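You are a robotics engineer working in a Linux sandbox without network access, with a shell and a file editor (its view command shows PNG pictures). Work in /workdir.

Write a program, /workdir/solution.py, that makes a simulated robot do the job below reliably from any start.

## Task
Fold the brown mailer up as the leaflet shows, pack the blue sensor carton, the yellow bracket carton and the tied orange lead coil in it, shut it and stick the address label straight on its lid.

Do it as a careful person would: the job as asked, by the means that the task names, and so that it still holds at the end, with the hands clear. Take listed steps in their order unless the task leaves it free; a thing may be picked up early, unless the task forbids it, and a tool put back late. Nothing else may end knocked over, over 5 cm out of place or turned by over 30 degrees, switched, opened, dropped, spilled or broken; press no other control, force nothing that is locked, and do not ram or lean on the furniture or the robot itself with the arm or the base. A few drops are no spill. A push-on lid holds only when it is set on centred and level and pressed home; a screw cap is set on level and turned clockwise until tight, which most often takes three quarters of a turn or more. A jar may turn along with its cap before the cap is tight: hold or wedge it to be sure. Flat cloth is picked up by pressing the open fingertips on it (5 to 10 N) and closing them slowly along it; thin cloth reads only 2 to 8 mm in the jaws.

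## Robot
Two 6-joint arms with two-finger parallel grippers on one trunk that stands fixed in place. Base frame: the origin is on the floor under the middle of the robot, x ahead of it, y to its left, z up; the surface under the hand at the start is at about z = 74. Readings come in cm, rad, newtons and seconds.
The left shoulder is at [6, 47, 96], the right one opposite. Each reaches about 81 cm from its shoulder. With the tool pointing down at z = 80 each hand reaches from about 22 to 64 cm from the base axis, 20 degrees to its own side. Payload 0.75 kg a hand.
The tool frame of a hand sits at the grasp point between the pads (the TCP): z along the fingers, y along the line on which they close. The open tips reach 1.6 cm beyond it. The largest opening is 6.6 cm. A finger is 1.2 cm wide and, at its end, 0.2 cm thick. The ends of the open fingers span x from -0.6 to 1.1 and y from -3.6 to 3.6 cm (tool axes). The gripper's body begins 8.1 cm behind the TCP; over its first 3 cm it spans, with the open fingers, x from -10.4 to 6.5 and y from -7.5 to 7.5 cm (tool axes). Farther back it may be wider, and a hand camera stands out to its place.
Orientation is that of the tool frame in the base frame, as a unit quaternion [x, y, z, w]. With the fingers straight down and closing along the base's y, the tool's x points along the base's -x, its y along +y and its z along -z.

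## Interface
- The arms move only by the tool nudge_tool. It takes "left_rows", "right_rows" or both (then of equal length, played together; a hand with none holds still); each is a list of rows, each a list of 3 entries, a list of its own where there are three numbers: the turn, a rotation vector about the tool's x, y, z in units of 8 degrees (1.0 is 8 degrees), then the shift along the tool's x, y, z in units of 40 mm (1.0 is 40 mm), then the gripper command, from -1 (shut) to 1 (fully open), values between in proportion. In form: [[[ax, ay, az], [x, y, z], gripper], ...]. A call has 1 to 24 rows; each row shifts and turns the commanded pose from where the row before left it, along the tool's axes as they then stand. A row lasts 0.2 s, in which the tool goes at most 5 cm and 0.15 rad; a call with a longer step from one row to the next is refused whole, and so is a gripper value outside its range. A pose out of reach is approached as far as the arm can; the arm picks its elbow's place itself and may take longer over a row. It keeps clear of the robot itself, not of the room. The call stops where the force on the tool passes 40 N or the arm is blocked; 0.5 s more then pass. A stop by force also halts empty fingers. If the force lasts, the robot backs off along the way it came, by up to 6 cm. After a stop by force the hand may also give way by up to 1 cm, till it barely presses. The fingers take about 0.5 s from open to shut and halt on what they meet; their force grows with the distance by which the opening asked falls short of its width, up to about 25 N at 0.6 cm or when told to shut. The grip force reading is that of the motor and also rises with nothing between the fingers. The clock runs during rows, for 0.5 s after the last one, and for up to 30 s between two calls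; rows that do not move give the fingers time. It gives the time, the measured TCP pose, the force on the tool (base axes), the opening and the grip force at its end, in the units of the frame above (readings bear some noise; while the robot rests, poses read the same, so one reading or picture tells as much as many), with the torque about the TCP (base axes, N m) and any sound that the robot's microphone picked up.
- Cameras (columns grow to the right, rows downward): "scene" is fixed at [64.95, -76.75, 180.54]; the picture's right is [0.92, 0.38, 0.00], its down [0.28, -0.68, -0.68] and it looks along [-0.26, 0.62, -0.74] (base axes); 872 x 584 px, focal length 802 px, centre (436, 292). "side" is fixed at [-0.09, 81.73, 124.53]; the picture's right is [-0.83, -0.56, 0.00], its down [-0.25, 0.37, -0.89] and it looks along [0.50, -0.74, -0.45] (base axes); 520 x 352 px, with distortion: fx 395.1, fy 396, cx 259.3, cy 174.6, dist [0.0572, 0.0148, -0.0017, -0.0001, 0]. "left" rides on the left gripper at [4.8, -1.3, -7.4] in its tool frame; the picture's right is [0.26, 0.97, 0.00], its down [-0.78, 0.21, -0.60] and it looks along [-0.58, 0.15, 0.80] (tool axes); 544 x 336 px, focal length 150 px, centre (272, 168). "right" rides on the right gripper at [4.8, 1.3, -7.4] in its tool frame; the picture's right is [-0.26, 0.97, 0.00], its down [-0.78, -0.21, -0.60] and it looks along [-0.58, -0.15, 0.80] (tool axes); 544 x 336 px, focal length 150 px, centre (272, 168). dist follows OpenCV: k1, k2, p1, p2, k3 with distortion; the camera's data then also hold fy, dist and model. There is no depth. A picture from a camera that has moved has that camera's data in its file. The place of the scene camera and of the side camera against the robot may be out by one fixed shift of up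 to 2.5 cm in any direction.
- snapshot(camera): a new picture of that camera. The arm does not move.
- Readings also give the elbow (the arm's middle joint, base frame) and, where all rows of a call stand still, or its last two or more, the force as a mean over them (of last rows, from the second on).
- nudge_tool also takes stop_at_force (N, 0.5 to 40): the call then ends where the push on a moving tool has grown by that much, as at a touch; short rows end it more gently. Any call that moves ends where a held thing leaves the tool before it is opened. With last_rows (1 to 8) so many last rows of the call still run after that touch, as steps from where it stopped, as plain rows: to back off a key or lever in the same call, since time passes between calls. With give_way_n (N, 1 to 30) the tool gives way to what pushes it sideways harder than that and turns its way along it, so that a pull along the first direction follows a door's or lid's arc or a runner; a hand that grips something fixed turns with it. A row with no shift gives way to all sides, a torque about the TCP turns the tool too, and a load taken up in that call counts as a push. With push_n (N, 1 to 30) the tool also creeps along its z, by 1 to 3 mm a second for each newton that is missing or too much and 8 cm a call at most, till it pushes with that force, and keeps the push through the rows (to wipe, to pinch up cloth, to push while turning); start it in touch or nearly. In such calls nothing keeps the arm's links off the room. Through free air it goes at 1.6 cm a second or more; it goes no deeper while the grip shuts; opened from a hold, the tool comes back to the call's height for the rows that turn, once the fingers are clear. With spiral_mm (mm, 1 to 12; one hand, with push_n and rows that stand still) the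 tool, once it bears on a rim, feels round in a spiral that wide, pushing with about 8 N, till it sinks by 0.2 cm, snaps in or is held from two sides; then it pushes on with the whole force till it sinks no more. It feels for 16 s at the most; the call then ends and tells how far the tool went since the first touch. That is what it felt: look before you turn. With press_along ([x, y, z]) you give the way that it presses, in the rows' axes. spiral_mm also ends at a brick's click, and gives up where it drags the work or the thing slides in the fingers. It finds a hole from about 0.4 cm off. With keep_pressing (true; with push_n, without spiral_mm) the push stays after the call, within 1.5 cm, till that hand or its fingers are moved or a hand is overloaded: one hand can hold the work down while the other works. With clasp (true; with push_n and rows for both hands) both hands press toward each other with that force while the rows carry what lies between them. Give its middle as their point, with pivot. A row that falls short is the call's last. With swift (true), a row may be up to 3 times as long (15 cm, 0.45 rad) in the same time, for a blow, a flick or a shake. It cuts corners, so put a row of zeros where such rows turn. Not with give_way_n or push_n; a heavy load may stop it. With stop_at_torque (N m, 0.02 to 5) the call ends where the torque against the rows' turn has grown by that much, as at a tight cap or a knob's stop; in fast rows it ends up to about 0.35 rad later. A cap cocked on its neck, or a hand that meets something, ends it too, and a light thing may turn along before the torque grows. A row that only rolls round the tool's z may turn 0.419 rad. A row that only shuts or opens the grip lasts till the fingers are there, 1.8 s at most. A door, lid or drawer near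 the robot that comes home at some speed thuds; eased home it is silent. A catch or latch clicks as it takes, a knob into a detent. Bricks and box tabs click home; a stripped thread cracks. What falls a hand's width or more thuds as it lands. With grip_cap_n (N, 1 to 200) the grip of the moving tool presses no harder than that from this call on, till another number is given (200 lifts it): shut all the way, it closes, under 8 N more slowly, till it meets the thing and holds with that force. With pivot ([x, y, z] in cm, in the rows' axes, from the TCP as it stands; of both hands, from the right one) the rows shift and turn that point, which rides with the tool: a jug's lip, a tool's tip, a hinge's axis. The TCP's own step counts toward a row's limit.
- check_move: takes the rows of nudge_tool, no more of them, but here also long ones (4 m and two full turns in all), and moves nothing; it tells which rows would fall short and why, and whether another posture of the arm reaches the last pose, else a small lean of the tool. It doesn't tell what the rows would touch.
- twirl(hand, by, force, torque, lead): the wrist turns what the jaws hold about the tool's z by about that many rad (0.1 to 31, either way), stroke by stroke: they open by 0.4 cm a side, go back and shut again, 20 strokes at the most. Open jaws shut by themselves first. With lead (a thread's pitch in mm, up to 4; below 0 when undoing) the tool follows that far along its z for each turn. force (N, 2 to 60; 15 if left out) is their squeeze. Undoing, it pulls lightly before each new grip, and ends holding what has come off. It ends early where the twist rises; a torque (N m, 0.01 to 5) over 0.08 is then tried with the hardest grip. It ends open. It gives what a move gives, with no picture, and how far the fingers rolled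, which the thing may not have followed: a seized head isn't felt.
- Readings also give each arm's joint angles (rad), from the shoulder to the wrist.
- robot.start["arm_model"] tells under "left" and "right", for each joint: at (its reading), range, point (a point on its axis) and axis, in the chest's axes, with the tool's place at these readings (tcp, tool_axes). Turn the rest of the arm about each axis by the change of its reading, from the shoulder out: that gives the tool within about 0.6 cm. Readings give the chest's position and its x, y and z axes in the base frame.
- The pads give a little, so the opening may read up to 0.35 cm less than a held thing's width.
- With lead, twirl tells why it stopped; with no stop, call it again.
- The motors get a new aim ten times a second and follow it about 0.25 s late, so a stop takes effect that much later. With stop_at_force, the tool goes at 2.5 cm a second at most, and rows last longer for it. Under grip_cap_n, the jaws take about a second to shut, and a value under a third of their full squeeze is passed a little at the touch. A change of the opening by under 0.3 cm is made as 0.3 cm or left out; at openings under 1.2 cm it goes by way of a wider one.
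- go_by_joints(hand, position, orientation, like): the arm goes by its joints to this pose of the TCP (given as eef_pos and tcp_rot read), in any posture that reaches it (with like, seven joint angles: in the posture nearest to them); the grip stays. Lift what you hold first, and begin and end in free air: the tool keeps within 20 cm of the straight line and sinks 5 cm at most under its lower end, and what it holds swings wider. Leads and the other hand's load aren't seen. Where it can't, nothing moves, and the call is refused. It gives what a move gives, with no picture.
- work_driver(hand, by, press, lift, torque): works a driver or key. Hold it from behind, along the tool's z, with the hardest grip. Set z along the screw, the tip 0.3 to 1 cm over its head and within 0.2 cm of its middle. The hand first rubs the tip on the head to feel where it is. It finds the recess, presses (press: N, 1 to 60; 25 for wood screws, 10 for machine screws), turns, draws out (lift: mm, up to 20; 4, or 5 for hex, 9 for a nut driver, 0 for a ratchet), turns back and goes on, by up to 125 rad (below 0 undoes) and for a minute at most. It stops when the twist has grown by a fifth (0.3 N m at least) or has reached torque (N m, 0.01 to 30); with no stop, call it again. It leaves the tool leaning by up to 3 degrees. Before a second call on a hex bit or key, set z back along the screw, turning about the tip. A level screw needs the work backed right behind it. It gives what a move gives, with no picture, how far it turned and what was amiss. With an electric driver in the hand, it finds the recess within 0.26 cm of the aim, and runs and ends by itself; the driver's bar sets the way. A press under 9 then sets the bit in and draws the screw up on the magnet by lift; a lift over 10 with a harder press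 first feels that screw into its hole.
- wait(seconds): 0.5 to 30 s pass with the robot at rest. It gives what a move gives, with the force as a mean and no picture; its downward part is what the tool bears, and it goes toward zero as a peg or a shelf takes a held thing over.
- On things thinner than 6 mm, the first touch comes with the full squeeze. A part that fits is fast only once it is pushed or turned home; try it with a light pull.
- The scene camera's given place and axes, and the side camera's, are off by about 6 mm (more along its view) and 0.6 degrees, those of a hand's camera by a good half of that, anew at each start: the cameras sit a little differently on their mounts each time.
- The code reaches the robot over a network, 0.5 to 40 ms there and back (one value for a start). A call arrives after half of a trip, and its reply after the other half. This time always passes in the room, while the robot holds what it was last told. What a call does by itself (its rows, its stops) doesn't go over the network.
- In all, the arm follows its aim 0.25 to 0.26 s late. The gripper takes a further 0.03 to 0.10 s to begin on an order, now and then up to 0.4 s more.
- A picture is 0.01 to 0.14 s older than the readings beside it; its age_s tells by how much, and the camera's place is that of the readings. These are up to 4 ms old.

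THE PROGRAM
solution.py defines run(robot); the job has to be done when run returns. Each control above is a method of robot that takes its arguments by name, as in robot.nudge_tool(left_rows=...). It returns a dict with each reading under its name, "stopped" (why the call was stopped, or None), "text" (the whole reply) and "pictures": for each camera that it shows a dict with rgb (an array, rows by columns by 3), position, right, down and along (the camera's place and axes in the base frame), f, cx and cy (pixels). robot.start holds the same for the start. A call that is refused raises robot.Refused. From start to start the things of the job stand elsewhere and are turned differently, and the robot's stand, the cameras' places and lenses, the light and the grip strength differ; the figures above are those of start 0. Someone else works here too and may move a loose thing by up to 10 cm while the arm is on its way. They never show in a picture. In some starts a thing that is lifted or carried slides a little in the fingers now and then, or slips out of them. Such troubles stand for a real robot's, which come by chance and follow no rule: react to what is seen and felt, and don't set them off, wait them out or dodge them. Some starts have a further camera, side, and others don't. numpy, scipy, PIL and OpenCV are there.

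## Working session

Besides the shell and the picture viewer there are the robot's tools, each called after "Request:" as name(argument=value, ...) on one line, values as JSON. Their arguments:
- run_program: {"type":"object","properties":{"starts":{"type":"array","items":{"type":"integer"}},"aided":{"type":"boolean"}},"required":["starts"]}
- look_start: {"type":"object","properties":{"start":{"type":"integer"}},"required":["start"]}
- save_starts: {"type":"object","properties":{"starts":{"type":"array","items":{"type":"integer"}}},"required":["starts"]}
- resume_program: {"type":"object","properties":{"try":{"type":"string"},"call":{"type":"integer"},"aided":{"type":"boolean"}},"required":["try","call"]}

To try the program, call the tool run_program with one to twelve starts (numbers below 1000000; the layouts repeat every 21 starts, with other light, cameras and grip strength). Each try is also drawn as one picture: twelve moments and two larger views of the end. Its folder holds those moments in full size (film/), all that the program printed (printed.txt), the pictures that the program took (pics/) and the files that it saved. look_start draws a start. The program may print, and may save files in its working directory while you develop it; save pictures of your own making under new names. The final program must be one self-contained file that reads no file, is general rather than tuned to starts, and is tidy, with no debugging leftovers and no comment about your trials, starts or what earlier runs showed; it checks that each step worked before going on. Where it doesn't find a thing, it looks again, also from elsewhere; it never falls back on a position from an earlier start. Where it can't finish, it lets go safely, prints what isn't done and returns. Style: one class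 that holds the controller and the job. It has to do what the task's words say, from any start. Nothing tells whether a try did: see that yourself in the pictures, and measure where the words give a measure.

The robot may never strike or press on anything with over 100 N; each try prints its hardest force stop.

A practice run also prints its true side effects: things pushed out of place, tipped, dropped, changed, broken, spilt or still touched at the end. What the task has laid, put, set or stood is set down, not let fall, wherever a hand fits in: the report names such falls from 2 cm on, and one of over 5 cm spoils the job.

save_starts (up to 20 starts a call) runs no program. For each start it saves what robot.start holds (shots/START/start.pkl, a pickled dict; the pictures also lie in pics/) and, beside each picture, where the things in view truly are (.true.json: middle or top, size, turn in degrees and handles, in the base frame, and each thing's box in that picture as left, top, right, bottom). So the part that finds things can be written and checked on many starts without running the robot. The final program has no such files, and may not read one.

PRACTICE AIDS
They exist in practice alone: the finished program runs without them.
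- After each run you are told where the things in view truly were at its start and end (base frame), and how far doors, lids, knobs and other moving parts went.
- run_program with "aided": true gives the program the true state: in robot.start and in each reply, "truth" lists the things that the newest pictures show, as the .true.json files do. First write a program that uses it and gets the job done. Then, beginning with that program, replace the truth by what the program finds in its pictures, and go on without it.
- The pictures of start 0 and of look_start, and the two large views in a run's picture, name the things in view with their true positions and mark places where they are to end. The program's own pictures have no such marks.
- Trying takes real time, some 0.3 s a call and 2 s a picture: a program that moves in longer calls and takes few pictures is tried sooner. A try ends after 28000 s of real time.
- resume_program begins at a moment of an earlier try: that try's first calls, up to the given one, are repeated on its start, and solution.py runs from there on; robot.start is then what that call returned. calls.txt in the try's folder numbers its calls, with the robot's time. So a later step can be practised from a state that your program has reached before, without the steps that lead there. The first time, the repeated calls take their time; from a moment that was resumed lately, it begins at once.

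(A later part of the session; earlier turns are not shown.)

```bash
cd /workdir; cat src/p1.py src/p2.py
```

```text
    # ------------------------------------------------------------------ arms

    def reading(self, hand):
        return (np.array(self.last[NAME[hand] + '_eef_pos'], float),
                Rotation.from_quat(self.last[NAME[hand] + '_tcp_rot']).as_matrix())

    def joints(self, hand):
        return inverse(hand, *self.reading(hand))

    def opening(self, hand):
        return self.last[NAME[hand] + '_finger_gap']

    def mailer_frame(self, state=None):
        x, y, yaw = (self.state if state is None else state)[PLACE]
        return np.array([x, y, BENCH_Z]), spin(UP, yaw)

    def local(self, point):
        origin, axes = self.mailer_frame()
        return (np.asarray(point, float) - origin) @ axes

    def world(self, point):
        origin, axes = self.mailer_frame()
        return origin + np.asarray(point, float) @ axes.T

    def pose(self, hand, q=None):
        """The calibrated TCP pose in the mailer's frame, as read or at the joint readings q."""
        error = self.state[HAND_STATE[hand]]
        point, frame = forward(hand, (self.joints(hand) if q is None else q) + error[:6])[:2]
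        return self.local(point + error[6:9]), self.mailer_frame()[1].T @ frame

    def solve(self, hand, point, frame):
        """The joint readings for a TCP pose in the mailer's frame, or None where it is out of reach."""
        error = self.state[HAND_STATE[hand]]
        q = inverse(hand, self.world(point) - error[6:9], self.mailer_frame()[1] @ frame)
        reached = q[2] > .25 and (q - error[:6] > JOINT_LOW).all() and (q - error[:6] < JOINT_HIGH).all()
        return q - error[:6] if reached else None

    def tip(self, hand, finger=0):
        """Where a fingertip (+1 or -1 along the tool's y, 0 between the two) is."""
        point, frame = self.pose(hand)
        return point + frame @ [0, finger * self.opening(hand) / 2, TIP]

    def felt(self, hand):
        return np.array(self.last[NAME[hand] + '_force']) @ self.mailer_frame()[1]

    def settle(self, hand):
        """Plan on from where the hand is, not from where it was sent."""
        self.aim[hand] = self.joints(hand)

    def swing_and_roll(self, hand, point, frame):
        """The tool's lean as a rotation vector, and its roll, unwrapped about the wrist's middle."""
        axis = np.cross(frame[:, 2], UP)
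        swing = axis / (np.linalg.norm(axis) + 1e-9) * np.arccos(np.clip(-frame[2, 2], -1, 1))
        side = spin(swing).T @ frame[:, 0]
        home = self.local(SHOULDER[hand]) - (point - WRIST * frame[:, 2])
        middle = np.arctan2(home[1], home[0])
        return np.r_[swing, middle + wrap(np.arctan2(side[1], side[0]) - middle)]

    def trace(self, hand, ways, step):
        """Cut way points into rows of (joint readings, opening, force).

        A way point may give: p, the place of a fingertip; finger, which one; R, the tool's axes; gap;
        F, the force to bear on the work; step, the longest step; rows, the least number of rows.
        """
        rows = [(self.aim[hand], self.gap[hand], self.force[hand])]
        for way in ways:
            q, gap, force = rows[-1]
            point, frame = self.pose(hand, q)
            lever = np.array([0, way.get('finger', 0) / 2, 0])
            start = point + frame @ (lever * gap + TIP * UP)
            end, end_frame = np.array(way.get('p', start), float), way.get('R', frame)
            end_gap, end_force = way.get('gap', gap), np.array(way.get('F', force), float)
            attitude = self.swing_and_roll(hand, start, frame)
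            change = self.swing_and_roll(hand, end, end_frame) - attitude
            if np.trace(frame.T @ end_frame) > 2.7:
                change[3] = wrap(change[3])
            count = int(np.ceil(max(way.get('rows', 1), np.linalg.norm(end - start) / way.get('step', step),
                                    np.linalg.norm(change) / .125, abs(end_gap - gap) / 1.7)))
            for t in np.arange(1, count + 1) / count:
                *swing, roll = attitude + t * change
                frame, width = spin(swing) @ tool(np.degrees(roll)), gap + t * (end_gap - gap)
                q = self.solve(hand, start + t * (end - start) - frame @ (lever * width + TIP * UP), frame)
                if q is None or np.abs(q - rows[-1][0]).max() > 1:
                    self.log('unreachable', hand, way, t, rows[-1][0])  #D
                    raise RuntimeError(f'the {NAME[hand]} hand cannot reach where it has to')
                rows.append((q, width, force + t * (end_force - force)))
        return rows[1:]

    @staticmethod
    def friction(hand, q, torque):
        """How far (rad) each joint trails its command; it grows with the load on the joint."""
        reach = forward(hand, q)[1][:2, 2] @ [np.cos(q[0]), np.sin(q[0])]
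        elbow = 3.45 * np.sin(q[1] + q[2]) + .72 * reach
        shoulder = elbow + 5.7 * np.sin(q[1]) + 1.14 * np.cos(q[1])
        return np.array([5.5, .2 + 2 * abs(shoulder - torque[1]), 6 + .8 * abs(elbow - torque[2]), 2, 2.2, 5]) / 1000

    def compensate(self, hand, rows):
        """The poses to command so that the soft joints follow the rows and bear their forces."""
        mark, run, poses = self.joints(hand), np.zeros(6), []
        for q, gap, force in rows:
            moved = np.abs(q - mark) > .001
            heading = np.where(moved, np.sign(q - mark), self.heading[hand])
            run = run * (heading == self.heading[hand]) + np.abs(q - mark) * moved
            mark, self.heading[hand] = np.where(moved, q, mark), heading
            point, _, axes, points = forward(hand, q)
            torque = np.cross(axes, point - points) @ self.mailer_frame()[1] @ force / 100
            learnt = (self.lag[hand][0] * (1 + heading) + self.lag[hand][1] * (1 - heading)) / 2
            lead = learnt + heading * self.friction(hand, q, torque) + torque / STIFFNESS
            poses.append((*forward(hand, q + lead)[:2], gap))
        return poses, run

    def play(self, poses, carrying=False):
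        """Send hands through commanded poses, {hand: [(point, axes, opening)]}. True unless they were stopped.

        The robot also stops when card slips from between the fingers; unless a thing is carried, it is sent on.
        """
        count, done, slips = max(map(len, poses.values())), 0, 0
        while done < count:
            rows, at, marks = {NAME[hand] + '_rows': [] for hand in poses}, dict(self.command), []
            while done < count and len(marks) < 24:
                steps = {hand: (p[done][0] - at[hand][0], Rotation.from_matrix(at[hand][1].T @ p[done][1]).as_rotvec())
                         for hand, p in poses.items()}
                parts = 1 + int(max(max(np.linalg.norm(a) / 4.8, np.linalg.norm(b) / .145) for a, b in steps.values()))
                for hand, (shift, twist) in steps.items():
                    point, frame = at[hand]
                    rows[NAME[hand] + '_rows'].append([(np.degrees(twist) / 8 / parts).tolist(), (shift @ frame / 4 / parts).tolist(),
                                                       float(np.clip(2 * poses[hand][done][2] / OPEN - 1, -1, 1))])
                    at[hand] = point + shift / parts, frame @ spin(twist / parts)
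                marks.append(done)
                done += parts == 1
            self.last = self.robot.nudge_tool(**rows)
            self.clicks += self.last.get('heard', '').count('click')
            self.heard()  #D
            stop = self.last['stopped'] or ''
            if not stop and not any('reach' in key for key in self.last):
                self.command = at
                continue
            self.log('!!!', stop, [(k, v) for k, v in self.last.items() if 'reach' in k])  #D
            idle = {hand: (*at[hand], self.gap[hand]) for hand in NAME if hand not in poses}
            self.command, row = {hand: self.reading(hand) for hand in NAME}, re.search(r'row (\d+)', stop)
            if 'left the tool' in stop and row and not carrying and slips < 5:
                poses, done = {**poses, **{hand: [pose] * count for hand, pose in idle.items()}}, marks[int(row[1]) - 1]
                slips += 1
                continue
            for hand in poses:
                self.force[hand] = np.zeros(3)
                self.settle(hand)
            if any(self.force[hand].any() for hand in idle):
                self.play({hand: [pose] for hand, pose in idle.items()})
            return False
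        return True

    def move(self, ways, step=3., free=True, carrying=False):
        """Move one hand or both, {hand: way points}; in free air the joints' lag is learnt. True if not stopped."""
        traces = {hand: self.trace(hand, way if isinstance(way, list) else [way], step) for hand, way in ways.items()}
        count = max(map(len, traces.values()))
        poses, runs, before = {}, {}, dict(self.command)
        for hand, trace in traces.items():
            poses[hand], runs[hand] = self.compensate(hand, [trace[((i + 1) * len(trace) - 1) // count] for i in range(count)])
            self.aim[hand], self.gap[hand], self.force[hand] = trace[-1]
        if not self.play(poses, carrying):
            return False
        for hand in ways:
            gentle = np.linalg.norm(poses[hand][-1][0] - ([before[hand]] + poses[hand])[-2][0]) < 1.4
            if free and gentle and not self.force[hand].any():
                miss = np.clip(self.aim[hand] - self.joints(hand), -.01, .01) * (runs[hand] > .01)
                self.lag[hand] += miss * (.45 + .15 * np.outer([1, -1], self.heading[hand]))
        return True

    def go(self, hand, p=None, R=None, free=True, **way):
        """Move one hand to one way point."""
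        way.update({key: value for key, value in (('p', p), ('R', R)) if value is not None})
        return self.move({hand: way}, free=free)

    # ------------------------------------------------------------------ seeing the mailer

    @staticmethod
    def stated_camera(picture):
        a, _, b = np.linalg.svd(np.array([picture['right'], picture['down'], picture['along']], float).T)
        return np.array(picture['position'], float), a @ b

    def snap(self, hand):
        """A hand camera's picture, with its joint readings and its warmth (red over blue) against the bench's."""
        view = dict(self.robot.snapshot(camera=NAME[hand])['pictures'][NAME[hand]])
        return self.prepare(hand, view)

    def prepare(self, hand, view):
        place, axes = self.stated_camera(view)
        frame = axes @ self.mount[hand][1].T
        view['hand'], view['q'] = hand, inverse(hand, place - frame @ self.mount[hand][0], frame)
        red, green, blue = np.log(cv2.GaussianBlur(view['rgb'].astype('f4'), (0, 0), .8) + 12).transpose(2, 0, 1)
        warm, view['green'], view['light'] = red - blue, green - (red + blue) / 2, green
        if hand not in self.cast:
            bench = (warm < -.03) & (warm > -.45) & (green > 4.5)
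            self.cast[hand] = np.median(warm[bench]) + .2, np.median(green[bench])
        view['warm'], view['light'] = warm - self.cast[hand][0], green - self.cast[hand][1]
        return view

    def camera(self, view, state):
        """The calibrated place and axes of a view's camera, and the twist that each of its states gives it."""
        hand = view['hand']
        error, wobble = state[HAND_STATE[hand]], state[WOBBLE]
        point, frame, axes, points = forward(hand, view['q'] + error[:6])
        place = point + error[6:9] + frame @ (self.mount[hand][0] + error[9:12]) + wobble[:3]
        sight = spin(wobble[3:]) @ frame @ spin(error[12:]) @ self.mount[hand][1]
        none, base = np.zeros((3, 3)), np.eye(3)
        twists = np.block([[axes, np.cross(points + error[6:9], axes)], [none, base], [none, frame.T],
                           [frame.T, np.cross(place, frame.T)], [none, base], [base, np.cross(place, base)]])
        return place, sight, twists

    def project(self, view, points, state=None):
        """Pixels and depths of points given in the base frame."""
        place, sight, _ = self.camera(view, self.state if state is None else state)
        seen = (points - place) @ sight
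        return seen[..., :2] / np.maximum(seen[..., 2:], .5) * view['f'] + [view['cx'] - .5, view['cy'] - .5], seen[..., 2]

    def on_plane(self, view, pixels, height=0.):
        """Where the rays of pixels meet a level plane at that height over the bench (base frame)."""
        place, sight, _ = self.camera(view, self.state)
        flat = (np.asarray(pixels, float) - [view['cx'] - .5, view['cy'] - .5]) / view['f']
        rays = np.concatenate([flat, np.ones_like(flat[..., :1])], -1) @ sight.T
        return place + rays * (BENCH_Z + height - place[2]) / np.minimum(rays[..., 2:], -1e-3)

    def panels(self, state):
        """For each panel the turn and shift that take its flat outline to the base frame."""
        origin, axes = self.mailer_frame(state)
        placed = {'floor': (axes, origin + UP * CARD / 2)}
        for name, index in CREASE.items():
            parent, crease, axis, _ = PANELS[name]
            frame, shift = placed[parent]
            own = frame @ spin(axis, state[index])
            placed[name] = own, shift + (frame - own)[:, :2] @ crease
        return placed

    def angle(self, name):
        return np.degrees(self.state[CREASE[name]])

    def on_panel(self, name, u, v, off=0.):
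        """A point of a panel, given in the flat blank, as it stands now (mailer's frame)."""
        frame, shift = self.panels(self.state)[name]
        return self.local(frame @ [u, v, off] + shift)

    def expect(self, angles=(), spread=15., shift=0., yaw=0.):
        """Tell the estimator which creases have been worked, and how far the mailer may have slid."""
        for name, angle in dict(angles).items():
            self.state[CREASE[name]] = np.radians(angle)
            self.cover[CREASE[name]] = self.cover[:, CREASE[name]] = 0
            self.cover[CREASE[name], CREASE[name]] = np.radians(spread) ** 2
        self.cover[PLACE, PLACE] += np.square([shift, shift, np.radians(yaw)])

    def silhouette(self, view, state, scale=1):
        place, sight, _ = self.camera(view, state)
        mask = np.zeros(np.array(view['warm'].shape) // scale, 'u1')
        for name, (frame, shift) in self.panels(state).items():
            seen = (np.array(PANELS[name][3]) @ frame[:, :2].T + shift - place) @ sight
            if seen[:, 2].max() > 2:
                pixels = seen[:, :2] / np.maximum(seen[:, 2:], 1) * view['f'] + [view['cx'], view['cy']]
                cv2.fillPoly(mask, [np.round((pixels / scale - .5) * 8).astype('i4')], 1, shift=3)
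        return mask

    def card_votes(self, view):
        """Per pixel: +1 for card, -1 for what cannot hide card, 0 for the robot and the room's floor."""
        warm, light = view['warm'], view['light']
        card = (warm > .17) & (warm < .95) & (np.abs(view['green'] - .05) < .13)
        other = ((warm < -.1) & (light > -.8)) | (light > .2)
        rows, columns = np.indices(warm.shape)
        bench = self.on_plane(view, np.dstack([columns, rows]))[..., 0] > self.bench_edge + 1
        return np.where(card, 1. * bench, -1. * other).astype('f4')

    def align(self, view, state):
        """Coarse search: vary the uncertain states until the silhouette covers the most card."""
        votes = cv2.resize(self.card_votes(view), None, fx=.5, fy=.5, interpolation=cv2.INTER_AREA)
        spread = np.sqrt(np.diag(self.cover))
        slack = np.sqrt(np.diag(self.cover)[HAND_STATE[view['hand']][3]])
        spread[PLACE] = np.hypot(spread[PLACE], np.array([70, 70, 1.5]) * slack * (slack > .025))
        loose = [i for i in PLACE if spread[i] > (.02 if i == PLACE[2] else .3)] + [i for i in CREASE.values() if spread[i] > .08]

        def merit(trial):
            return (votes[self.silhouette(view, trial, 2) > 0].sum()
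                    - 2 * np.square((trial - self.state)[loose] / spread[loose]).sum())

        best = merit(state)
        for reach in (1., .5, .25, .25, .12):
            for index in loose:
                for trial in state + np.outer(np.array([-3, -2, -1, 1, 2, 3]) * reach * spread[index], np.arange(len(state)) == index):
                    gain = merit(trial)
                    if gain > best:
                        best, state = gain, trial
        return state

    def rim(self, state):
        """Points along all panels' edges, their outward normals, their panels' normals, and the creases that move them."""
        points, normals, faces, moved = [], [], [], []
        for name, (frame, shift) in self.panels(state).items():
            chain, outline = np.zeros(len(state), bool), np.array(PANELS[name][3], float)
            while name in CREASE:
                chain[CREASE[name]], name = True, PANELS[name][0]
            for a, b in zip(outline, np.roll(outline, -1, 0)):
                length = np.linalg.norm(b - a)
                if length > 1.2:
                    along = np.arange(.3, length - .29, .4)[:, None] / length
                    points.append((a + (b - a) * along) @ frame[:, :2].T + shift)
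                    normals += [frame @ [b[1] - a[1], a[0] - b[0], 0] / length] * len(along)
                    faces += [frame[:, 2]] * len(along)
                    moved += [chain] * len(along)
        return np.vstack(points), np.array(normals), np.array(faces), np.array(moved)

    def edges(self, view, state, reach):
        """Match the model's silhouette to the picture's: the misses (px) and their gradients over the state."""
        place, sight, twists = self.camera(view, state)
        points, normals, faces, moved = self.rim(state)
        to_eye = place - points
        facing = np.sign((to_eye * faces).sum(1)) * np.where((to_eye * normals).sum(1) > 0, 0, 1)
        points = points + faces * facing[:, None] * CARD / 2
        pixels, depth = self.project(view, points, state)
        along = self.project(view, points + .05 * np.cross(faces, normals), state)[0] - pixels
        out = along[:, ::-1] * [1, -1] / (np.linalg.norm(along, axis=1)[:, None] + 1e-9)
        out *= np.sign((out * (self.project(view, points + .05 * normals, state)[0] - pixels)).sum(1))[:, None]
        mask = self.silhouette(view, state)

        def read(image, offsets, order=1):
            at = pixels[:, None] + out[:, None] * offsets[..., None]
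            return map_coordinates(image, [at[..., 1], at[..., 0]], order=order, cval=np.nan if order else 1)

        offsets = np.arange(-reach - 1, reach + 1.01, .25)
        profile = read(view['warm'], offsets)
        drop = np.nan_to_num(profile[:, :-8] - profile[:, 8:])
        miss = offsets[4:-4][drop.argmax(1)]
        beyond = miss[:, None] + 2.5
        warm, light = read(view['warm'], beyond)[:, 0], read(view['light'], beyond)[:, 0]
        wanted = (depth > 3) & ~read(mask, np.array([2.5, 4.5]), 0).any(1)
        found = (wanted & (drop.max(1) > .12) & (read(view['warm'], beyond - 5)[:, 0] > .12)
                 & (((warm < -.06) & (light > -.9)) | ((light > .1) & (warm < .2))))
        seen = (points - place) @ sight
        pull = np.c_[out, -(out * seen[:, :2]).sum(1) / np.maximum(depth, 1)] @ sight.T * (view['f'] / np.maximum(depth, 1))[:, None]
        wrench = np.c_[np.cross(points, pull), pull]
        gradient = np.zeros((len(points), len(state)))
        gradient[:, np.r_[HAND_STATE[view['hand']], WOBBLE]] = -wrench @ twists.T
        gradient[:, PLACE] = np.c_[pull[:, :2], np.cross(points - self.mailer_frame(state)[0], pull)[:, 2]]
        placed = self.panels(state)
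        for name, index in CREASE.items():
            frame, shift = placed[name]
            axis, point = frame @ PANELS[name][2], frame[:, :2] @ PANELS[name][1] + shift
            gradient[:, index] = wrench @ np.r_[axis, np.cross(point, axis)] * moved[:, index]
        self.dbg = pixels[wanted], (pixels + out * miss[:, None])[found]  #D
        return miss[found], gradient[found]

    def absorb(self, view):
        """Update the estimate from one view (an iterated Kalman step). False, and no change, if it does not fit."""
        self.state[WOBBLE], self.cover[WOBBLE], self.cover[:, WOBBLE] = 0, 0, 0
        self.cover[WOBBLE, WOBBLE] = np.square(WOBBLE_SPREAD)
        prior, state = np.linalg.inv(self.cover), self.align(view, self.state.copy())
        for reach in (12, 8, 6, 4, 3, 2, 2):
            miss, gradient = self.edges(view, state, reach)
            if len(miss) < 25:
                self.seen(view, state, miss, False)  #D
                return False
            change = np.zeros(len(state))
            for _ in range(5):
                weight = 1 / (1 + np.square((miss - gradient @ change) / max(.6, reach / 4)))
                information = prior + gradient.T * weight @ gradient
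                change = np.linalg.solve(information, gradient.T * weight @ miss + prior @ (self.state - state))
            state = state + change
        votes = self.card_votes(view)[self.silhouette(view, state) > 0]
        fits = np.median(np.abs(miss)) < .9 and (votes < 0).sum() < .08 * (votes > 0).sum()
        self.seen(view, state, miss, fits)  #D
        if fits:
            self.state, self.cover = state, np.linalg.inv(information)
        return fits

    def sight_fingertips(self, view):
        """Pin the camera's mount by the corners of the open fingers, where they stand out clearly."""
        hand = view['hand']
        place, sight, twists = self.camera(view, self.state)
        error = self.state[HAND_STATE[hand]]
        point, frame = forward(hand, view['q'] + error[:6])[:2]
        shifts = np.mgrid[-13:13.1:.5, -13:13.1:.5].reshape(2, -1).T
        for side, borders in FINGER_BORDERS.items():
            corner = point + error[6:9] + frame @ (FINGER_CORNER * [1, -hand * side, 1])
            contrast = []
            for along, out in np.array(borders) * [-hand, 1]:
                line = (self.project(view, corner)[0] + shifts)[:, None] + np.linspace(.1, 1, 10)[:, None] * along
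                bright, dark = (map_coordinates(view['light'], (line + k * out).T[::-1], order=1) for k in (1, -1))
                contrast.append(np.maximum(bright - dark, 0).mean(0))
            best = np.prod(contrast, 0).argmax()
            if min(c[best] for c in contrast) > .3:
                seen = (corner - place) @ sight
                pull = np.c_[np.eye(2), -seen[:2] / seen[2]] @ sight.T * view['f'] / seen[2]
                gradient = np.zeros((2, len(self.state)))
                gradient[:, HAND_STATE[hand][9:]] = -np.c_[np.cross(corner, pull), pull] @ twists[9:15].T
                self.tips.append((hand, side, self.project(view, corner)[0] + shifts[best], corner))  #D
                gain = self.cover @ gradient.T @ np.linalg.inv(gradient @ self.cover @ gradient.T + np.eye(2) * .5)
                self.state, self.cover = self.state + gain @ shifts[best], self.cover - gain @ gradient @ self.cover
                place, sight, twists = self.camera(view, self.state)
                error = self.state[HAND_STATE[hand]]
                point, frame = forward(hand, view['q'] + error[:6])[:2]

    def look(self, *hands):
        return sum([self.absorb(self.snap(hand)) for hand in hands])

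    @staticmethod
    def gaze(target, distance, frame):
        """A way point from which the hand's camera has the target in the clear part of its picture."""
        return dict(p=np.asarray(target, float) - frame @ [3.5, 0, distance], R=frame, gap=OPEN, F=[0, 0, 0])
```

```bash
cd /workdir; cat src/p3.py src/p4.py
```

```text
    # ------------------------------------------------------------------ basic skills

    def calibrate(self):
        """Look at the flat blank from several postures, to learn where the hands truly are."""
        for u, v, distance, side, lean in ((13, 6, 20, 90, 5), (14, 8, 20, 0, 10), (6, 8, 16, -90, 25), (2, 0, 20, -90, 45)):
            self.move({hand: self.gaze([hand * u, v, 0], distance, inward(hand, lean, side)) for hand in NAME})
            for hand in NAME:
                view = self.snap(hand)
                self.sight_fingertips(view)
                self.absorb(view)

    def land(self, hand, p, finger=0):
        """Lower a fingertip from just above p until something bears it."""
        for depth in (.4, .8, 1.2, 1.6):
            self.go(hand, np.subtract(p, depth * UP), finger=finger, step=.4, free=False)
            if self.tip(hand, finger)[2] > p[2] - depth + .2:
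                break
        self.rep('land', hand, finger=finger)  #D
        self.settle(hand)

    def hold(self, hand, u, v, frame, gap, force=22.):
        """Pin the card to the bench with the fingertips."""
        self.move({hand: [dict(p=[u, v, max(self.tip(hand)[2], 7)], R=frame, gap=gap), dict(p=[u, v, 2.5]),
                          dict(p=[u, v, 1], step=.8)]})
        self.land(hand, [u, v, CARD])
        self.go(hand, F=-force * UP, rows=2)

    def rise(self, *hands, height=9.):
        """Ease off, and draw the tools back along themselves to that height."""
        ways = {}
        for hand in hands:
            self.settle(hand)
            tip, along = self.tip(hand), self.pose(hand)[1][:, 2]
            ways[hand] = [dict(F=[0, 0, 0], rows=2), dict(p=tip + along * min((height - tip[2]) / min(along[2], -.5), 0))]
        self.move(ways)

    def glide(self, hand, spot, frame, gap):
        """Bring the outer fingertip inward just over the bench until the card's edge at that spot stops it."""
        out, spot = hand * U, np.array([*spot, 0.])
        way = dict(finger=-hand, gap=gap, R=frame)
        self.move({hand: [dict(way, p=spot + 2.4 * out + 4 * UP), dict(way, p=spot + 2.4 * out + .7 * UP, step=1.2)]})
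        self.land(hand, spot + 2.4 * out, -hand)
        spot[2], correction = self.tip(hand, -hand)[2], np.zeros(3)
        for ahead, height in ((1.9, .35), (1.3, .25), (.7, .17), (-.5, .1), (-1.1, .1), (-1.7, .1)):
            goal = spot + ahead * out + height * UP
            self.go(hand, goal + correction, finger=-hand, step=.5, free=False)
            correction += (goal - self.tip(hand, -hand)) * [0, 1, .8]
            self.rep('glide', hand, finger=-hand)  #D
            if ahead < 0 and (self.tip(hand, -hand) - spot) @ out < .3:
                break
        self.settle(hand)
        caught = self.tip(hand, -hand)[2] < spot[2] + .35
        self.move({hand: [dict(F=-2 * out - 6 * UP, rows=2), dict(F=-8 * out - 3 * UP, rows=2)]}, free=False)
        self.rep('seated', hand, finger=-hand)  #D
        return caught

    def poke(self, hand, length, top, force=7.):
        """Raise a flat flap by its free edge: push toward its crease and carry the edge up by friction."""
        out, hold = hand * U, self.force[-hand] * UP
        hinge = self.tip(hand, -hand) - length * out
        for _ in range(4):
            self.settle(hand)
            arm = self.tip(hand, -hand) - hinge
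            now, radius = np.arctan2(arm[2], arm @ out), np.hypot(arm[2], arm @ out)
            self.log('   lever %.0f r %.1f' % (np.degrees(now), radius), self.tip(hand, -hand), self.felt(hand).round())  #D
            if now > top - .2 or radius < length - .9:
                break
            ways = [dict(F=-force * out - 2 * UP, rows=2)] if now < .05 else []
            for angle in np.linspace(now, min(now + .5, top), 6)[1:]:
                ray, round_ = np.cos(angle) * out + np.sin(angle) * UP, np.cos(angle) * UP - np.sin(angle) * out
                ways.append(dict(p=hinge + radius * ray, finger=-hand, F=1.5 * round_ - force * ray))
            self.move({hand: ways, -hand: [dict(F=hold + .6 * force * out, rows=2), dict(rows=len(ways) - 1)]}, free=False)
        self.settle(hand)
        self.move({hand: [dict(F=[0, 0, 0], rows=2), dict(p=hinge + (length + 1.3) * out + 2.5 * UP, finger=-hand, step=1.5)],
                   -hand: [dict(F=hold, rows=2), dict(rows=2)]}, free=False)
        return hinge

    def from_base(self, way):
        """A way point given in the base frame, with z above the bench, in the mailer's frame."""
        axes = self.mailer_frame()[1]
        return {key: self.local(np.add(value, BENCH_Z * UP)) if key == 'p' else axes.T @ value if key in 'RF' else value
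                for key, value in way.items()}

    def drag(self, x, y, spots):
        """One stroke: slide and turn the blank toward its working place under a fingertip of each hand."""
        origin, axes = self.mailer_frame()
        swing = np.clip(wrap(-np.pi / 2 - self.state[PLACE[2]]), -1.1, 1.1)
        pivot, goal = self.world(4 * V), np.array([x + 4, y, BENCH_Z])
        arms = self.world(spots) - pivot
        paths = np.array([pivot + arms] + [goal + arms @ spin(UP, a).T for a in np.linspace(0, swing, 5)]) - BENCH_Z * UP
        nearest = max(self.bench_edge + 3, 25)
        cost = 5 * np.maximum(nearest - paths[..., 0].min(0), 0) + np.maximum(paths[..., 0].max(0) - 45, 0)
        chosen = {hand: ((-hand * paths[..., 1]).min(0) - cost - .1 * np.abs(paths[-1, :, 0] - x)).argmax() for hand in NAME}
        frames = {hand: axes.T @ tool(180, 6, hand * 105) for hand in NAME}
        self.move({hand: dict(p=spots[chosen[hand]] + 8 * UP, R=frames[hand], gap=0) for hand in NAME})
        for hand in NAME:
            self.hold(hand, *spots[chosen[hand]][:2], frames[hand], 0, 7)
        ways = {}
        for hand in NAME:
            path = paths[:, chosen[hand]] + self.tip(hand)[2] * UP
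            ways[hand] = [self.from_base(dict(p=a + (b - a) * t, F=-7 * UP + 2.5 * unit(b - a + 1e-6) - hand * V))
                          for a, b, parts in zip(path, path[1:], [1 + int(np.linalg.norm(goal - pivot) / 1.5)] + [1 + int(3 * abs(swing))] * 4)
                          for t in np.arange(1, parts + 1) / parts if np.linalg.norm(b - a) > .1 or b is not path[-1]]
        self.move(ways, step=4, free=False)
        self.rep('dragged', LEFT, RIGHT)  #D
        self.rise(*NAME)
        self.state[PLACE] = [*(goal - spin(UP, swing) @ axes @ (4 * V))[:2], self.state[PLACE[2]] + swing]
        self.expect(shift=.7 + .08 * np.linalg.norm(goal - pivot) + abs(swing), yaw=2 + 5 * abs(swing))

    def inspect(self, hand, target, lean=40., distance=13.):
        self.move({hand: self.gaze(target, distance, inward(hand, lean))})
        return self.look(hand)

    # ------------------------------------------------------------------ walls and ears

    def pinch_ear(self, end):
        """Stand the left ear of the front (-1) or back (+1) wall up and pinch it. The ear's angle, or None."""
        if not self.glide(LEFT, (-14, end * 7.9), inward(LEFT, 20), 3.5):
            return None
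        root = self.poke(LEFT, 5, .92)[0]
        lean, pitch = (12, -35) if end > 0 else (2, 45)
        under = [dict(p=[root - out, end * 7.9, z], R=inward(LEFT, tilt, pitch=t * pitch), finger=1)
                 for out, z, tilt, t in ((6, .55, 42, 0), (4.4, .55, 42, 0), (3.2, 1.1, 42, 0), (2, 2, 25, 0),
                                         (1, 2.6, lean + 4, .2), (.2 + 2.8 * np.tan(np.radians(lean)), 2.8, lean, 1))]
        self.move({LEFT: under + [dict(gap=0, finger=1, rows=4), dict(rows=2)]}, step=1, free=False)
        self.rep('pinch', LEFT)  #D
        self.peek('pinched')  #D
        self.settle(LEFT)
        return 90 - lean if self.opening(LEFT) > .08 else None

    def crank_wall(self, end, ear, x):
        """Fold a wall over onto the floor by its pinched ear, so that it springs back upright; halfway, slide to x."""
        hinge, root = np.array([0, end * 5.65, CARD / 2]), np.array([-9, 0, CARD / 2])
        tip, frame = self.tip(LEFT), self.pose(LEFT)[1]
        slide = self.local([x, *self.world(0 * UP)[1:]])

        def bent(angle, slid=1.):
            own = turn(V, np.interp(angle, *EAR_PATH[end]) - ear)
            wall = turn(U, end * angle)
            return dict(p=hinge + wall @ (root + own @ (tip - root) - hinge) + .2 * UP + slid * slide, R=wall @ own @ frame)

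        self.rise(RIGHT, height=5)
        self.hold(RIGHT, 18.5, -1, inward(RIGHT, 15, 90), 0, 9)
        self.move({LEFT: [bent(a, 0) for a in range(5, 61, 5)]}, free=False)
        if np.linalg.norm(slide) > .5:
            self.move({LEFT: bent(60), RIGHT: dict(p=self.tip(RIGHT) + slide, F=2.5 * unit(slide) - 8 * UP)}, step=1.2, free=False)
            self.go(RIGHT, F=-10 * UP)
        arc = [bent(a) for a in range(65, 166, 5)]
        self.move({LEFT: arc + [dict(rows=2)]}, free=False)
        self.rep('cranked', LEFT)  #D
        self.peek('cranked')  #D
        self.last = self.robot.wait(seconds=25)
        self.peek('dwelt')  #D
        self.move({LEFT: arc[-2:6:-1] + [dict(gap=2.5, rows=3), dict(p=arc[7]['p'] - 8 * arc[7]['R'][:, 2])]}, free=False)
        self.state[PLACE[0]] = x

    def fold_ear(self, hand, end):
        """Push an ear in round its upright crease, far enough that it springs back to nearly square."""
        wall = turn(U, end * self.angle('back' if end > 0 else 'front'))

        def beside(radius, angle, height):
            a = np.radians(angle)
            return end * 5.65 * V + wall @ [hand * (9 + radius * np.cos(a)), end * height, radius * np.sin(a)] + CARD / 2 * UP

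        frame = inward(hand, 52, -105, 168 if end > 0 else 180)
        self.move({hand: [dict(p=[hand * 16.5, end * 11.5, 7.5], R=frame, gap=0), dict(p=beside(6.8, -55, 2.4), step=2)]})
        arc = [beside(*way) for way in ((4.3, -45, 1.9), (3.7, -15, 1.8), (3.7, 15, 2.2), (3.8, 40, 2.7), (3.9, 65, 3.1), (4, 90, 3),
                                        (4.1, 112, 2.6), (4.2, 132, 2.2), (4.3, 146, 1.9))]
        self.move({hand: [dict(p=p, rows=4 if i < 5 else 2) for i, p in enumerate(arc)]}, free=False)
        self.last = self.robot.wait(seconds=4)
        self.rep('ear', hand)  #D
        self.peek('ear')  #D
        self.move({hand: [dict(p=beside(4, 115, 1.8)), dict(p=beside(4, 60, 1.8)), dict(p=[hand * 17, end * 3, 5])]}, step=2, free=False)

    def pinch_front(self, hand):
        """Take the front wall from above, to hold the mailer by it. True if there is card in the jaws."""
        v = self.on_panel('front', 0, -9)[1]
        self.move({hand: [dict(p=[hand * 8, v, 10], R=inward(hand, 15, 180), gap=4, F=[0, 0, 0]), dict(p=[hand * 6, v, 7]),
                          dict(p=[hand * 5, v, 3.2], step=1)]})
        self.move({hand: [dict(gap=0, rows=3), dict(rows=2)]}, free=False)
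        self.settle(hand)
        self.go(hand, F=-16 * UP, rows=2, free=False)
        self.rep('front pinch', hand)  #D
        return .08 < self.opening(hand) < .5

    def slide(self, hand, x, y):
        """Slide the mailer by its pinched front wall to that place, square to the robot."""
        self.settle(hand)
        tip = self.tip(hand)
        self.go(hand, F=[0, 0, 0], rows=2, free=False)
        self.state[PLACE] = x, y, -np.pi / 2
        self.move({hand: [dict(p=tip + .2 * UP, R=inward(hand, 15, 180), step=1), dict(p=tip, F=-16 * UP, rows=2)]}, free=False)

    def let_go(self, hand, gap=3.5, height=12.):
        self.settle(hand)
        self.move({hand: [dict(F=[0, 0, 0], rows=2), dict(gap=gap, rows=3)]}, free=False)
        self.rise(hand, height=height)

    def nudge_back(self, hand):
        """Push the back wall upright from behind, so that its ears lie low enough for the side wall to close over them."""
        frame = inward(hand, 65, -105, 198)
        behind = [dict(p=[hand * 17, 9.5, 7.5], R=frame, gap=0), dict(p=[hand * 13, 9.2, 5]), dict(p=[hand * 8.3, 8.9, 4.6])]
        self.move({hand: behind}, step=2)
        self.move({hand: [dict(p=[hand * 8.2, 5.6, 4.6], step=.8), dict(rows=3), *behind[::-1]]}, step=2, free=False)
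        self.expect({'back': 85}, 4, shift=.3, yaw=1.5)

    @staticmethod
    def roll_ways(hand, path, **more):
        return [dict(p=[hand * u, -.3, z], R=inward(hand, lean, pitch=pitch), gap=gap, finger=hand, **more)
                for u, z, lean, gap, pitch in path]

    def get_under(self, hand, pivot):
        """Tip the mailer about its far edge by the pinched front wall, and put a fingertip under the raised flap."""
        self.settle(-hand)
        entry, tip, frame = self.roll_ways(hand, ROLL_ENTRY), self.tip(-hand), self.pose(-hand)[1]
        edge, most = -hand * pivot * U, 290 / (pivot + 21)

        def tipped(part):
            roll = turn(V, -hand * most * part)
            return dict(p=edge + roll @ (tip - edge) + .3 * part * UP, R=roll @ frame, F=[0, 0, 0])

        self.move({hand: entry[:2]}, step=2)
        self.move({-hand: [tipped(part) for part in (0, .3, .6, .85, 1)]}, free=False)
        self.move({hand: entry[2:4]}, step=1)
        self.peek('under')  #D
        self.move({-hand: [tipped(part) for part in (.7, .4, .15, 0)] + [dict(F=-16 * UP, rows=2)],
                   hand: [dict(entry[4], rows=4), dict(rows=2)]}, free=False)

    def squeeze_wall(self, hand):
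        """Close the jaws on the foot of the rolled wall, rising so that its tabs ride over the floor. Its thickness."""
        for attempt in range(3):
            ways = self.roll_ways(hand, [(u, z + .3 * attempt * i, *rest) for i, (u, z, *rest) in enumerate(ROLL_SQUEEZE)], rows=2)
            self.move({hand: ways}, free=False)
            self.rep('squeezed', hand)  #D
            self.peek()  #D
            if self.opening(hand) < 1.2:
                break
            self.move({hand: [dict(gap=3.7, finger=-hand, rows=2), *self.roll_ways(hand, ROLL_OVER[-1:])]}, step=1, free=False)
        return self.opening(hand)

    def seat_wall(self, hand):
        """Push the squeezed inner wall outward and draw it down by friction, until its tabs click into their slots."""
        for push in (11, 15, 19):
            self.settle(hand)
            inner = self.tip(hand, hand)
            self.move({hand: [dict(p=inner, finger=hand, gap=1.5, F=push * hand * U, rows=3), dict(rows=1),
                              dict(p=[*inner[:2], .7], finger=hand, F=push * (hand * U - .6 * UP), rows=5), dict(rows=2)]}, free=False)
            self.rep('drawn', hand)  #D
            self.peek()  #D
            if self.clicks >= 2:
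                break
            self.settle(hand)
            self.move({hand: [dict(F=2 * hand * U, rows=2), dict(p=[*self.tip(hand)[:2], 2.2], rows=3), dict(gap=.5, rows=3)]}, free=False)

    def roll_wall(self, hand):
        """Roll a raised side flap over the ears, and lock its tabs in their slots. True if both clicked."""
        self.clicks = 0
        self.move({hand: self.roll_ways(hand, ROLL_OVER)}, step=1, free=False)
        self.peek('rolled')  #D
        if .6 < self.squeeze_wall(hand) < 1.2:
            self.seat_wall(hand)
        self.let_go(hand, gap=4.5)
        return self.clicks >= 2

    # ------------------------------------------------------------------ lid

    def lid_angle(self):
        """How far the lid has come from upright."""
        return self.angle('back') + self.angle('lid') - 90

    def enter_wings(self):
        """Pinch both wings, crank them square, and lower the lid by them until they are inside the side walls."""
        start = self.lid_angle()

        def bent(hand, wing, lid=start, radius=3., up=0., **way):
            frame, tilt, swing = inward(hand, 20, 0), turn(U, lid), turn(UP, -hand * wing)
            grip = [hand * 8.2, 0, 6.8 - 1.1 * hand] + swing @ (radius * hand * U - up * frame[:, 2])
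            return dict(way, p=LID_HINGE + tilt @ grip, R=tilt @ swing @ frame)

        self.move({hand: [bent(hand, 0, radius=7, up=8, gap=4.5), bent(hand, 0, up=5), bent(hand, 0, step=1)] for hand in NAME})
        self.move({hand: [dict(gap=0, rows=3), dict(rows=2)] for hand in NAME}, free=False)
        self.rep('wings', *NAME)  #D
        self.peek()  #D
        held = min(map(self.opening, NAME)) > .08
        if held:
            self.move({hand: [bent(hand, wing) for wing in np.linspace(6, 93, 15)] for hand in NAME}, free=False)
            self.rep('square', *NAME)  #D
            self.peek()  #D
            self.move({hand: [bent(hand, 93, lid, F=turn(U, lid) @ (-3 * UP), rows=2) for lid in np.linspace(start, 52, 10)]
                       for hand in NAME}, free=False)
            self.rep('lowered', *NAME)  #D
            self.peek()  #D
        wing, lid = (93, 52) if held else (0, start)
        for hand in (RIGHT, LEFT):
            clear = bent(hand, wing, lid, 3, 3.2 + hand)
            self.move({hand: [dict(F=[0, 0, 0]), dict(gap=2, rows=3), clear, dict(p=clear['p'] + 6 * hand * U + UP),
                              dict(p=[hand * 18, -3, 13], R=inward(hand, 0, pitch=10))]}, step=2, free=False)
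            if hand == RIGHT and held:
                self.expect({('wing', side): 90 for side in NAME}, 1, shift=.7, yaw=2)
                self.expect({'lid': 52}, 4)
                self.inspect(hand, [6, -1, 7], 55, 11)
                self.peek()  #D
                self.ck('lowered')  #D
                assert self.pin_lid(hand)
        return held

    def pin_lid(self, hand):
        """Hold the mailer with one fingertip on its side wall, against the wing, and the half-shut lid with the other."""
        way = dict(finger=-hand, R=inward(hand, 62), gap=OPEN)
        self.move({hand: [dict(way, p=[hand * 12, 1, 8]), dict(way, p=[hand * 7.5, 1, 7.6], step=.8), dict(rows=2)]}, free=False)
        self.rep('at wing', hand, finger=-hand)  #D
        self.peek()  #D
        self.land(hand, [hand * 7.5, 1, 6.3], -hand)
        pinned = self.tip(hand, -hand)[2] > 5.4
        if pinned:
            self.move({hand: [dict(F=-16 * UP, rows=3), dict(gap=5.2, finger=-hand, rows=3)]}, free=False)
        self.rep('pinned', hand, finger=-hand)  #D
        self.peek()  #D
        return pinned

    def on_lid(self, lid, tuck, radius, along):
        """A point on the tuck, that far from its crease, at these angles of lid (from upright) and tuck."""
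        return LID_HINGE + turn(U, lid) @ (LID_LENGTH * UP + radius * turn(U, tuck) @ UP) + along * U

    def crease_tuck(self, hand):
        """Pinch the tuck from above and crank it over, bearing down through the lid so that the mailer stays put."""
        lid = self.lid_angle()

        def bent(angle, radius=3., **way):
            return dict(way, p=self.on_lid(lid, angle, radius, hand), R=turn(U, lid + angle) @ inward(hand, 20, 0))

        self.move({hand: [bent(0, 9, gap=4.5), bent(0, 6), bent(0, step=1)]})
        self.move({hand: [dict(gap=0, rows=3), dict(rows=2)]}, free=False)
        held = self.opening(hand) > .08
        self.rep('tuck', hand)  #D
        if held:
            self.move({hand: [bent(0, F=-6 * UP, rows=2)] + [bent(a) for a in range(6, 85, 6)]}, free=False)
            self.last = self.robot.wait(seconds=4)
            self.rep('cranked', hand)  #D
            self.peek()  #D
            self.move({hand: [bent(a) for a in range(78, 45, -6)] + [dict(F=[0, 0, 0])]}, free=False)
        self.move({hand: [dict(gap=3, rows=3), bent(48 * held, 8.5)]}, free=False)
        return held

    def close_lid(self, hand):
        """Squeeze lid and tuck into a wedge between the fingers, swing it into the mailer, and press the lid home."""
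        start = self.lid_angle()

        def wedge(lid, tuck, gap, radius=3.6, **way):
            frame = turn(U, lid - np.interp(tuck, (30, 120), (45, 29))) @ inward(hand, 0, 0)
            return dict(way, p=self.on_lid(lid, tuck, radius, hand), finger=hand, gap=gap, R=frame)

        self.move({hand: [dict(wedge(start, 30, OPEN), p=self.on_lid(start, 0, 5, hand) + 4 * UP), wedge(start, 15, OPEN)]}, step=2)
        for part in (((30, OPEN), (45, OPEN), (60, OPEN), (75, 6.3), (90, 5.6)), ((105, 4.8), (120, 3.9))):
            self.move({hand: [wedge(start, t, gap) for t, gap in part]}, step=.5, free=False)
            self.rep('wedge', hand, finger=hand)  #D
            self.peek()  #D
        for lids in np.linspace(start, 72, 5)[1:].reshape(2, 2):
            self.move({hand: [wedge(lid, 120, 3.9, rows=2) for lid in lids]}, free=False)
            self.rep(lids[-1], hand, finger=hand)  #D
            self.peek()  #D
        self.ck('entered')  #D
        self.settle(hand)
        rear = self.tip(hand, -hand)
        self.move({hand: [dict(p=rear, finger=-hand, gap=5.5, rows=3)]}, free=False)
        self.peek('opened')  #D
        self.rise(-hand, height=12)
        self.move({hand: [dict(p=[hand, -2.2, 6.1], finger=-hand, R=turn(U, 25) @ inward(hand, 0, 0), step=.5), dict(F=-12 * UP, rows=3), dict(rows=5)]}, free=False)
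        self.rep('pressed', hand, finger=-hand)  #D
        self.peek()  #D
        self.rise(hand, height=14)
        self.peek('free')  #D
```

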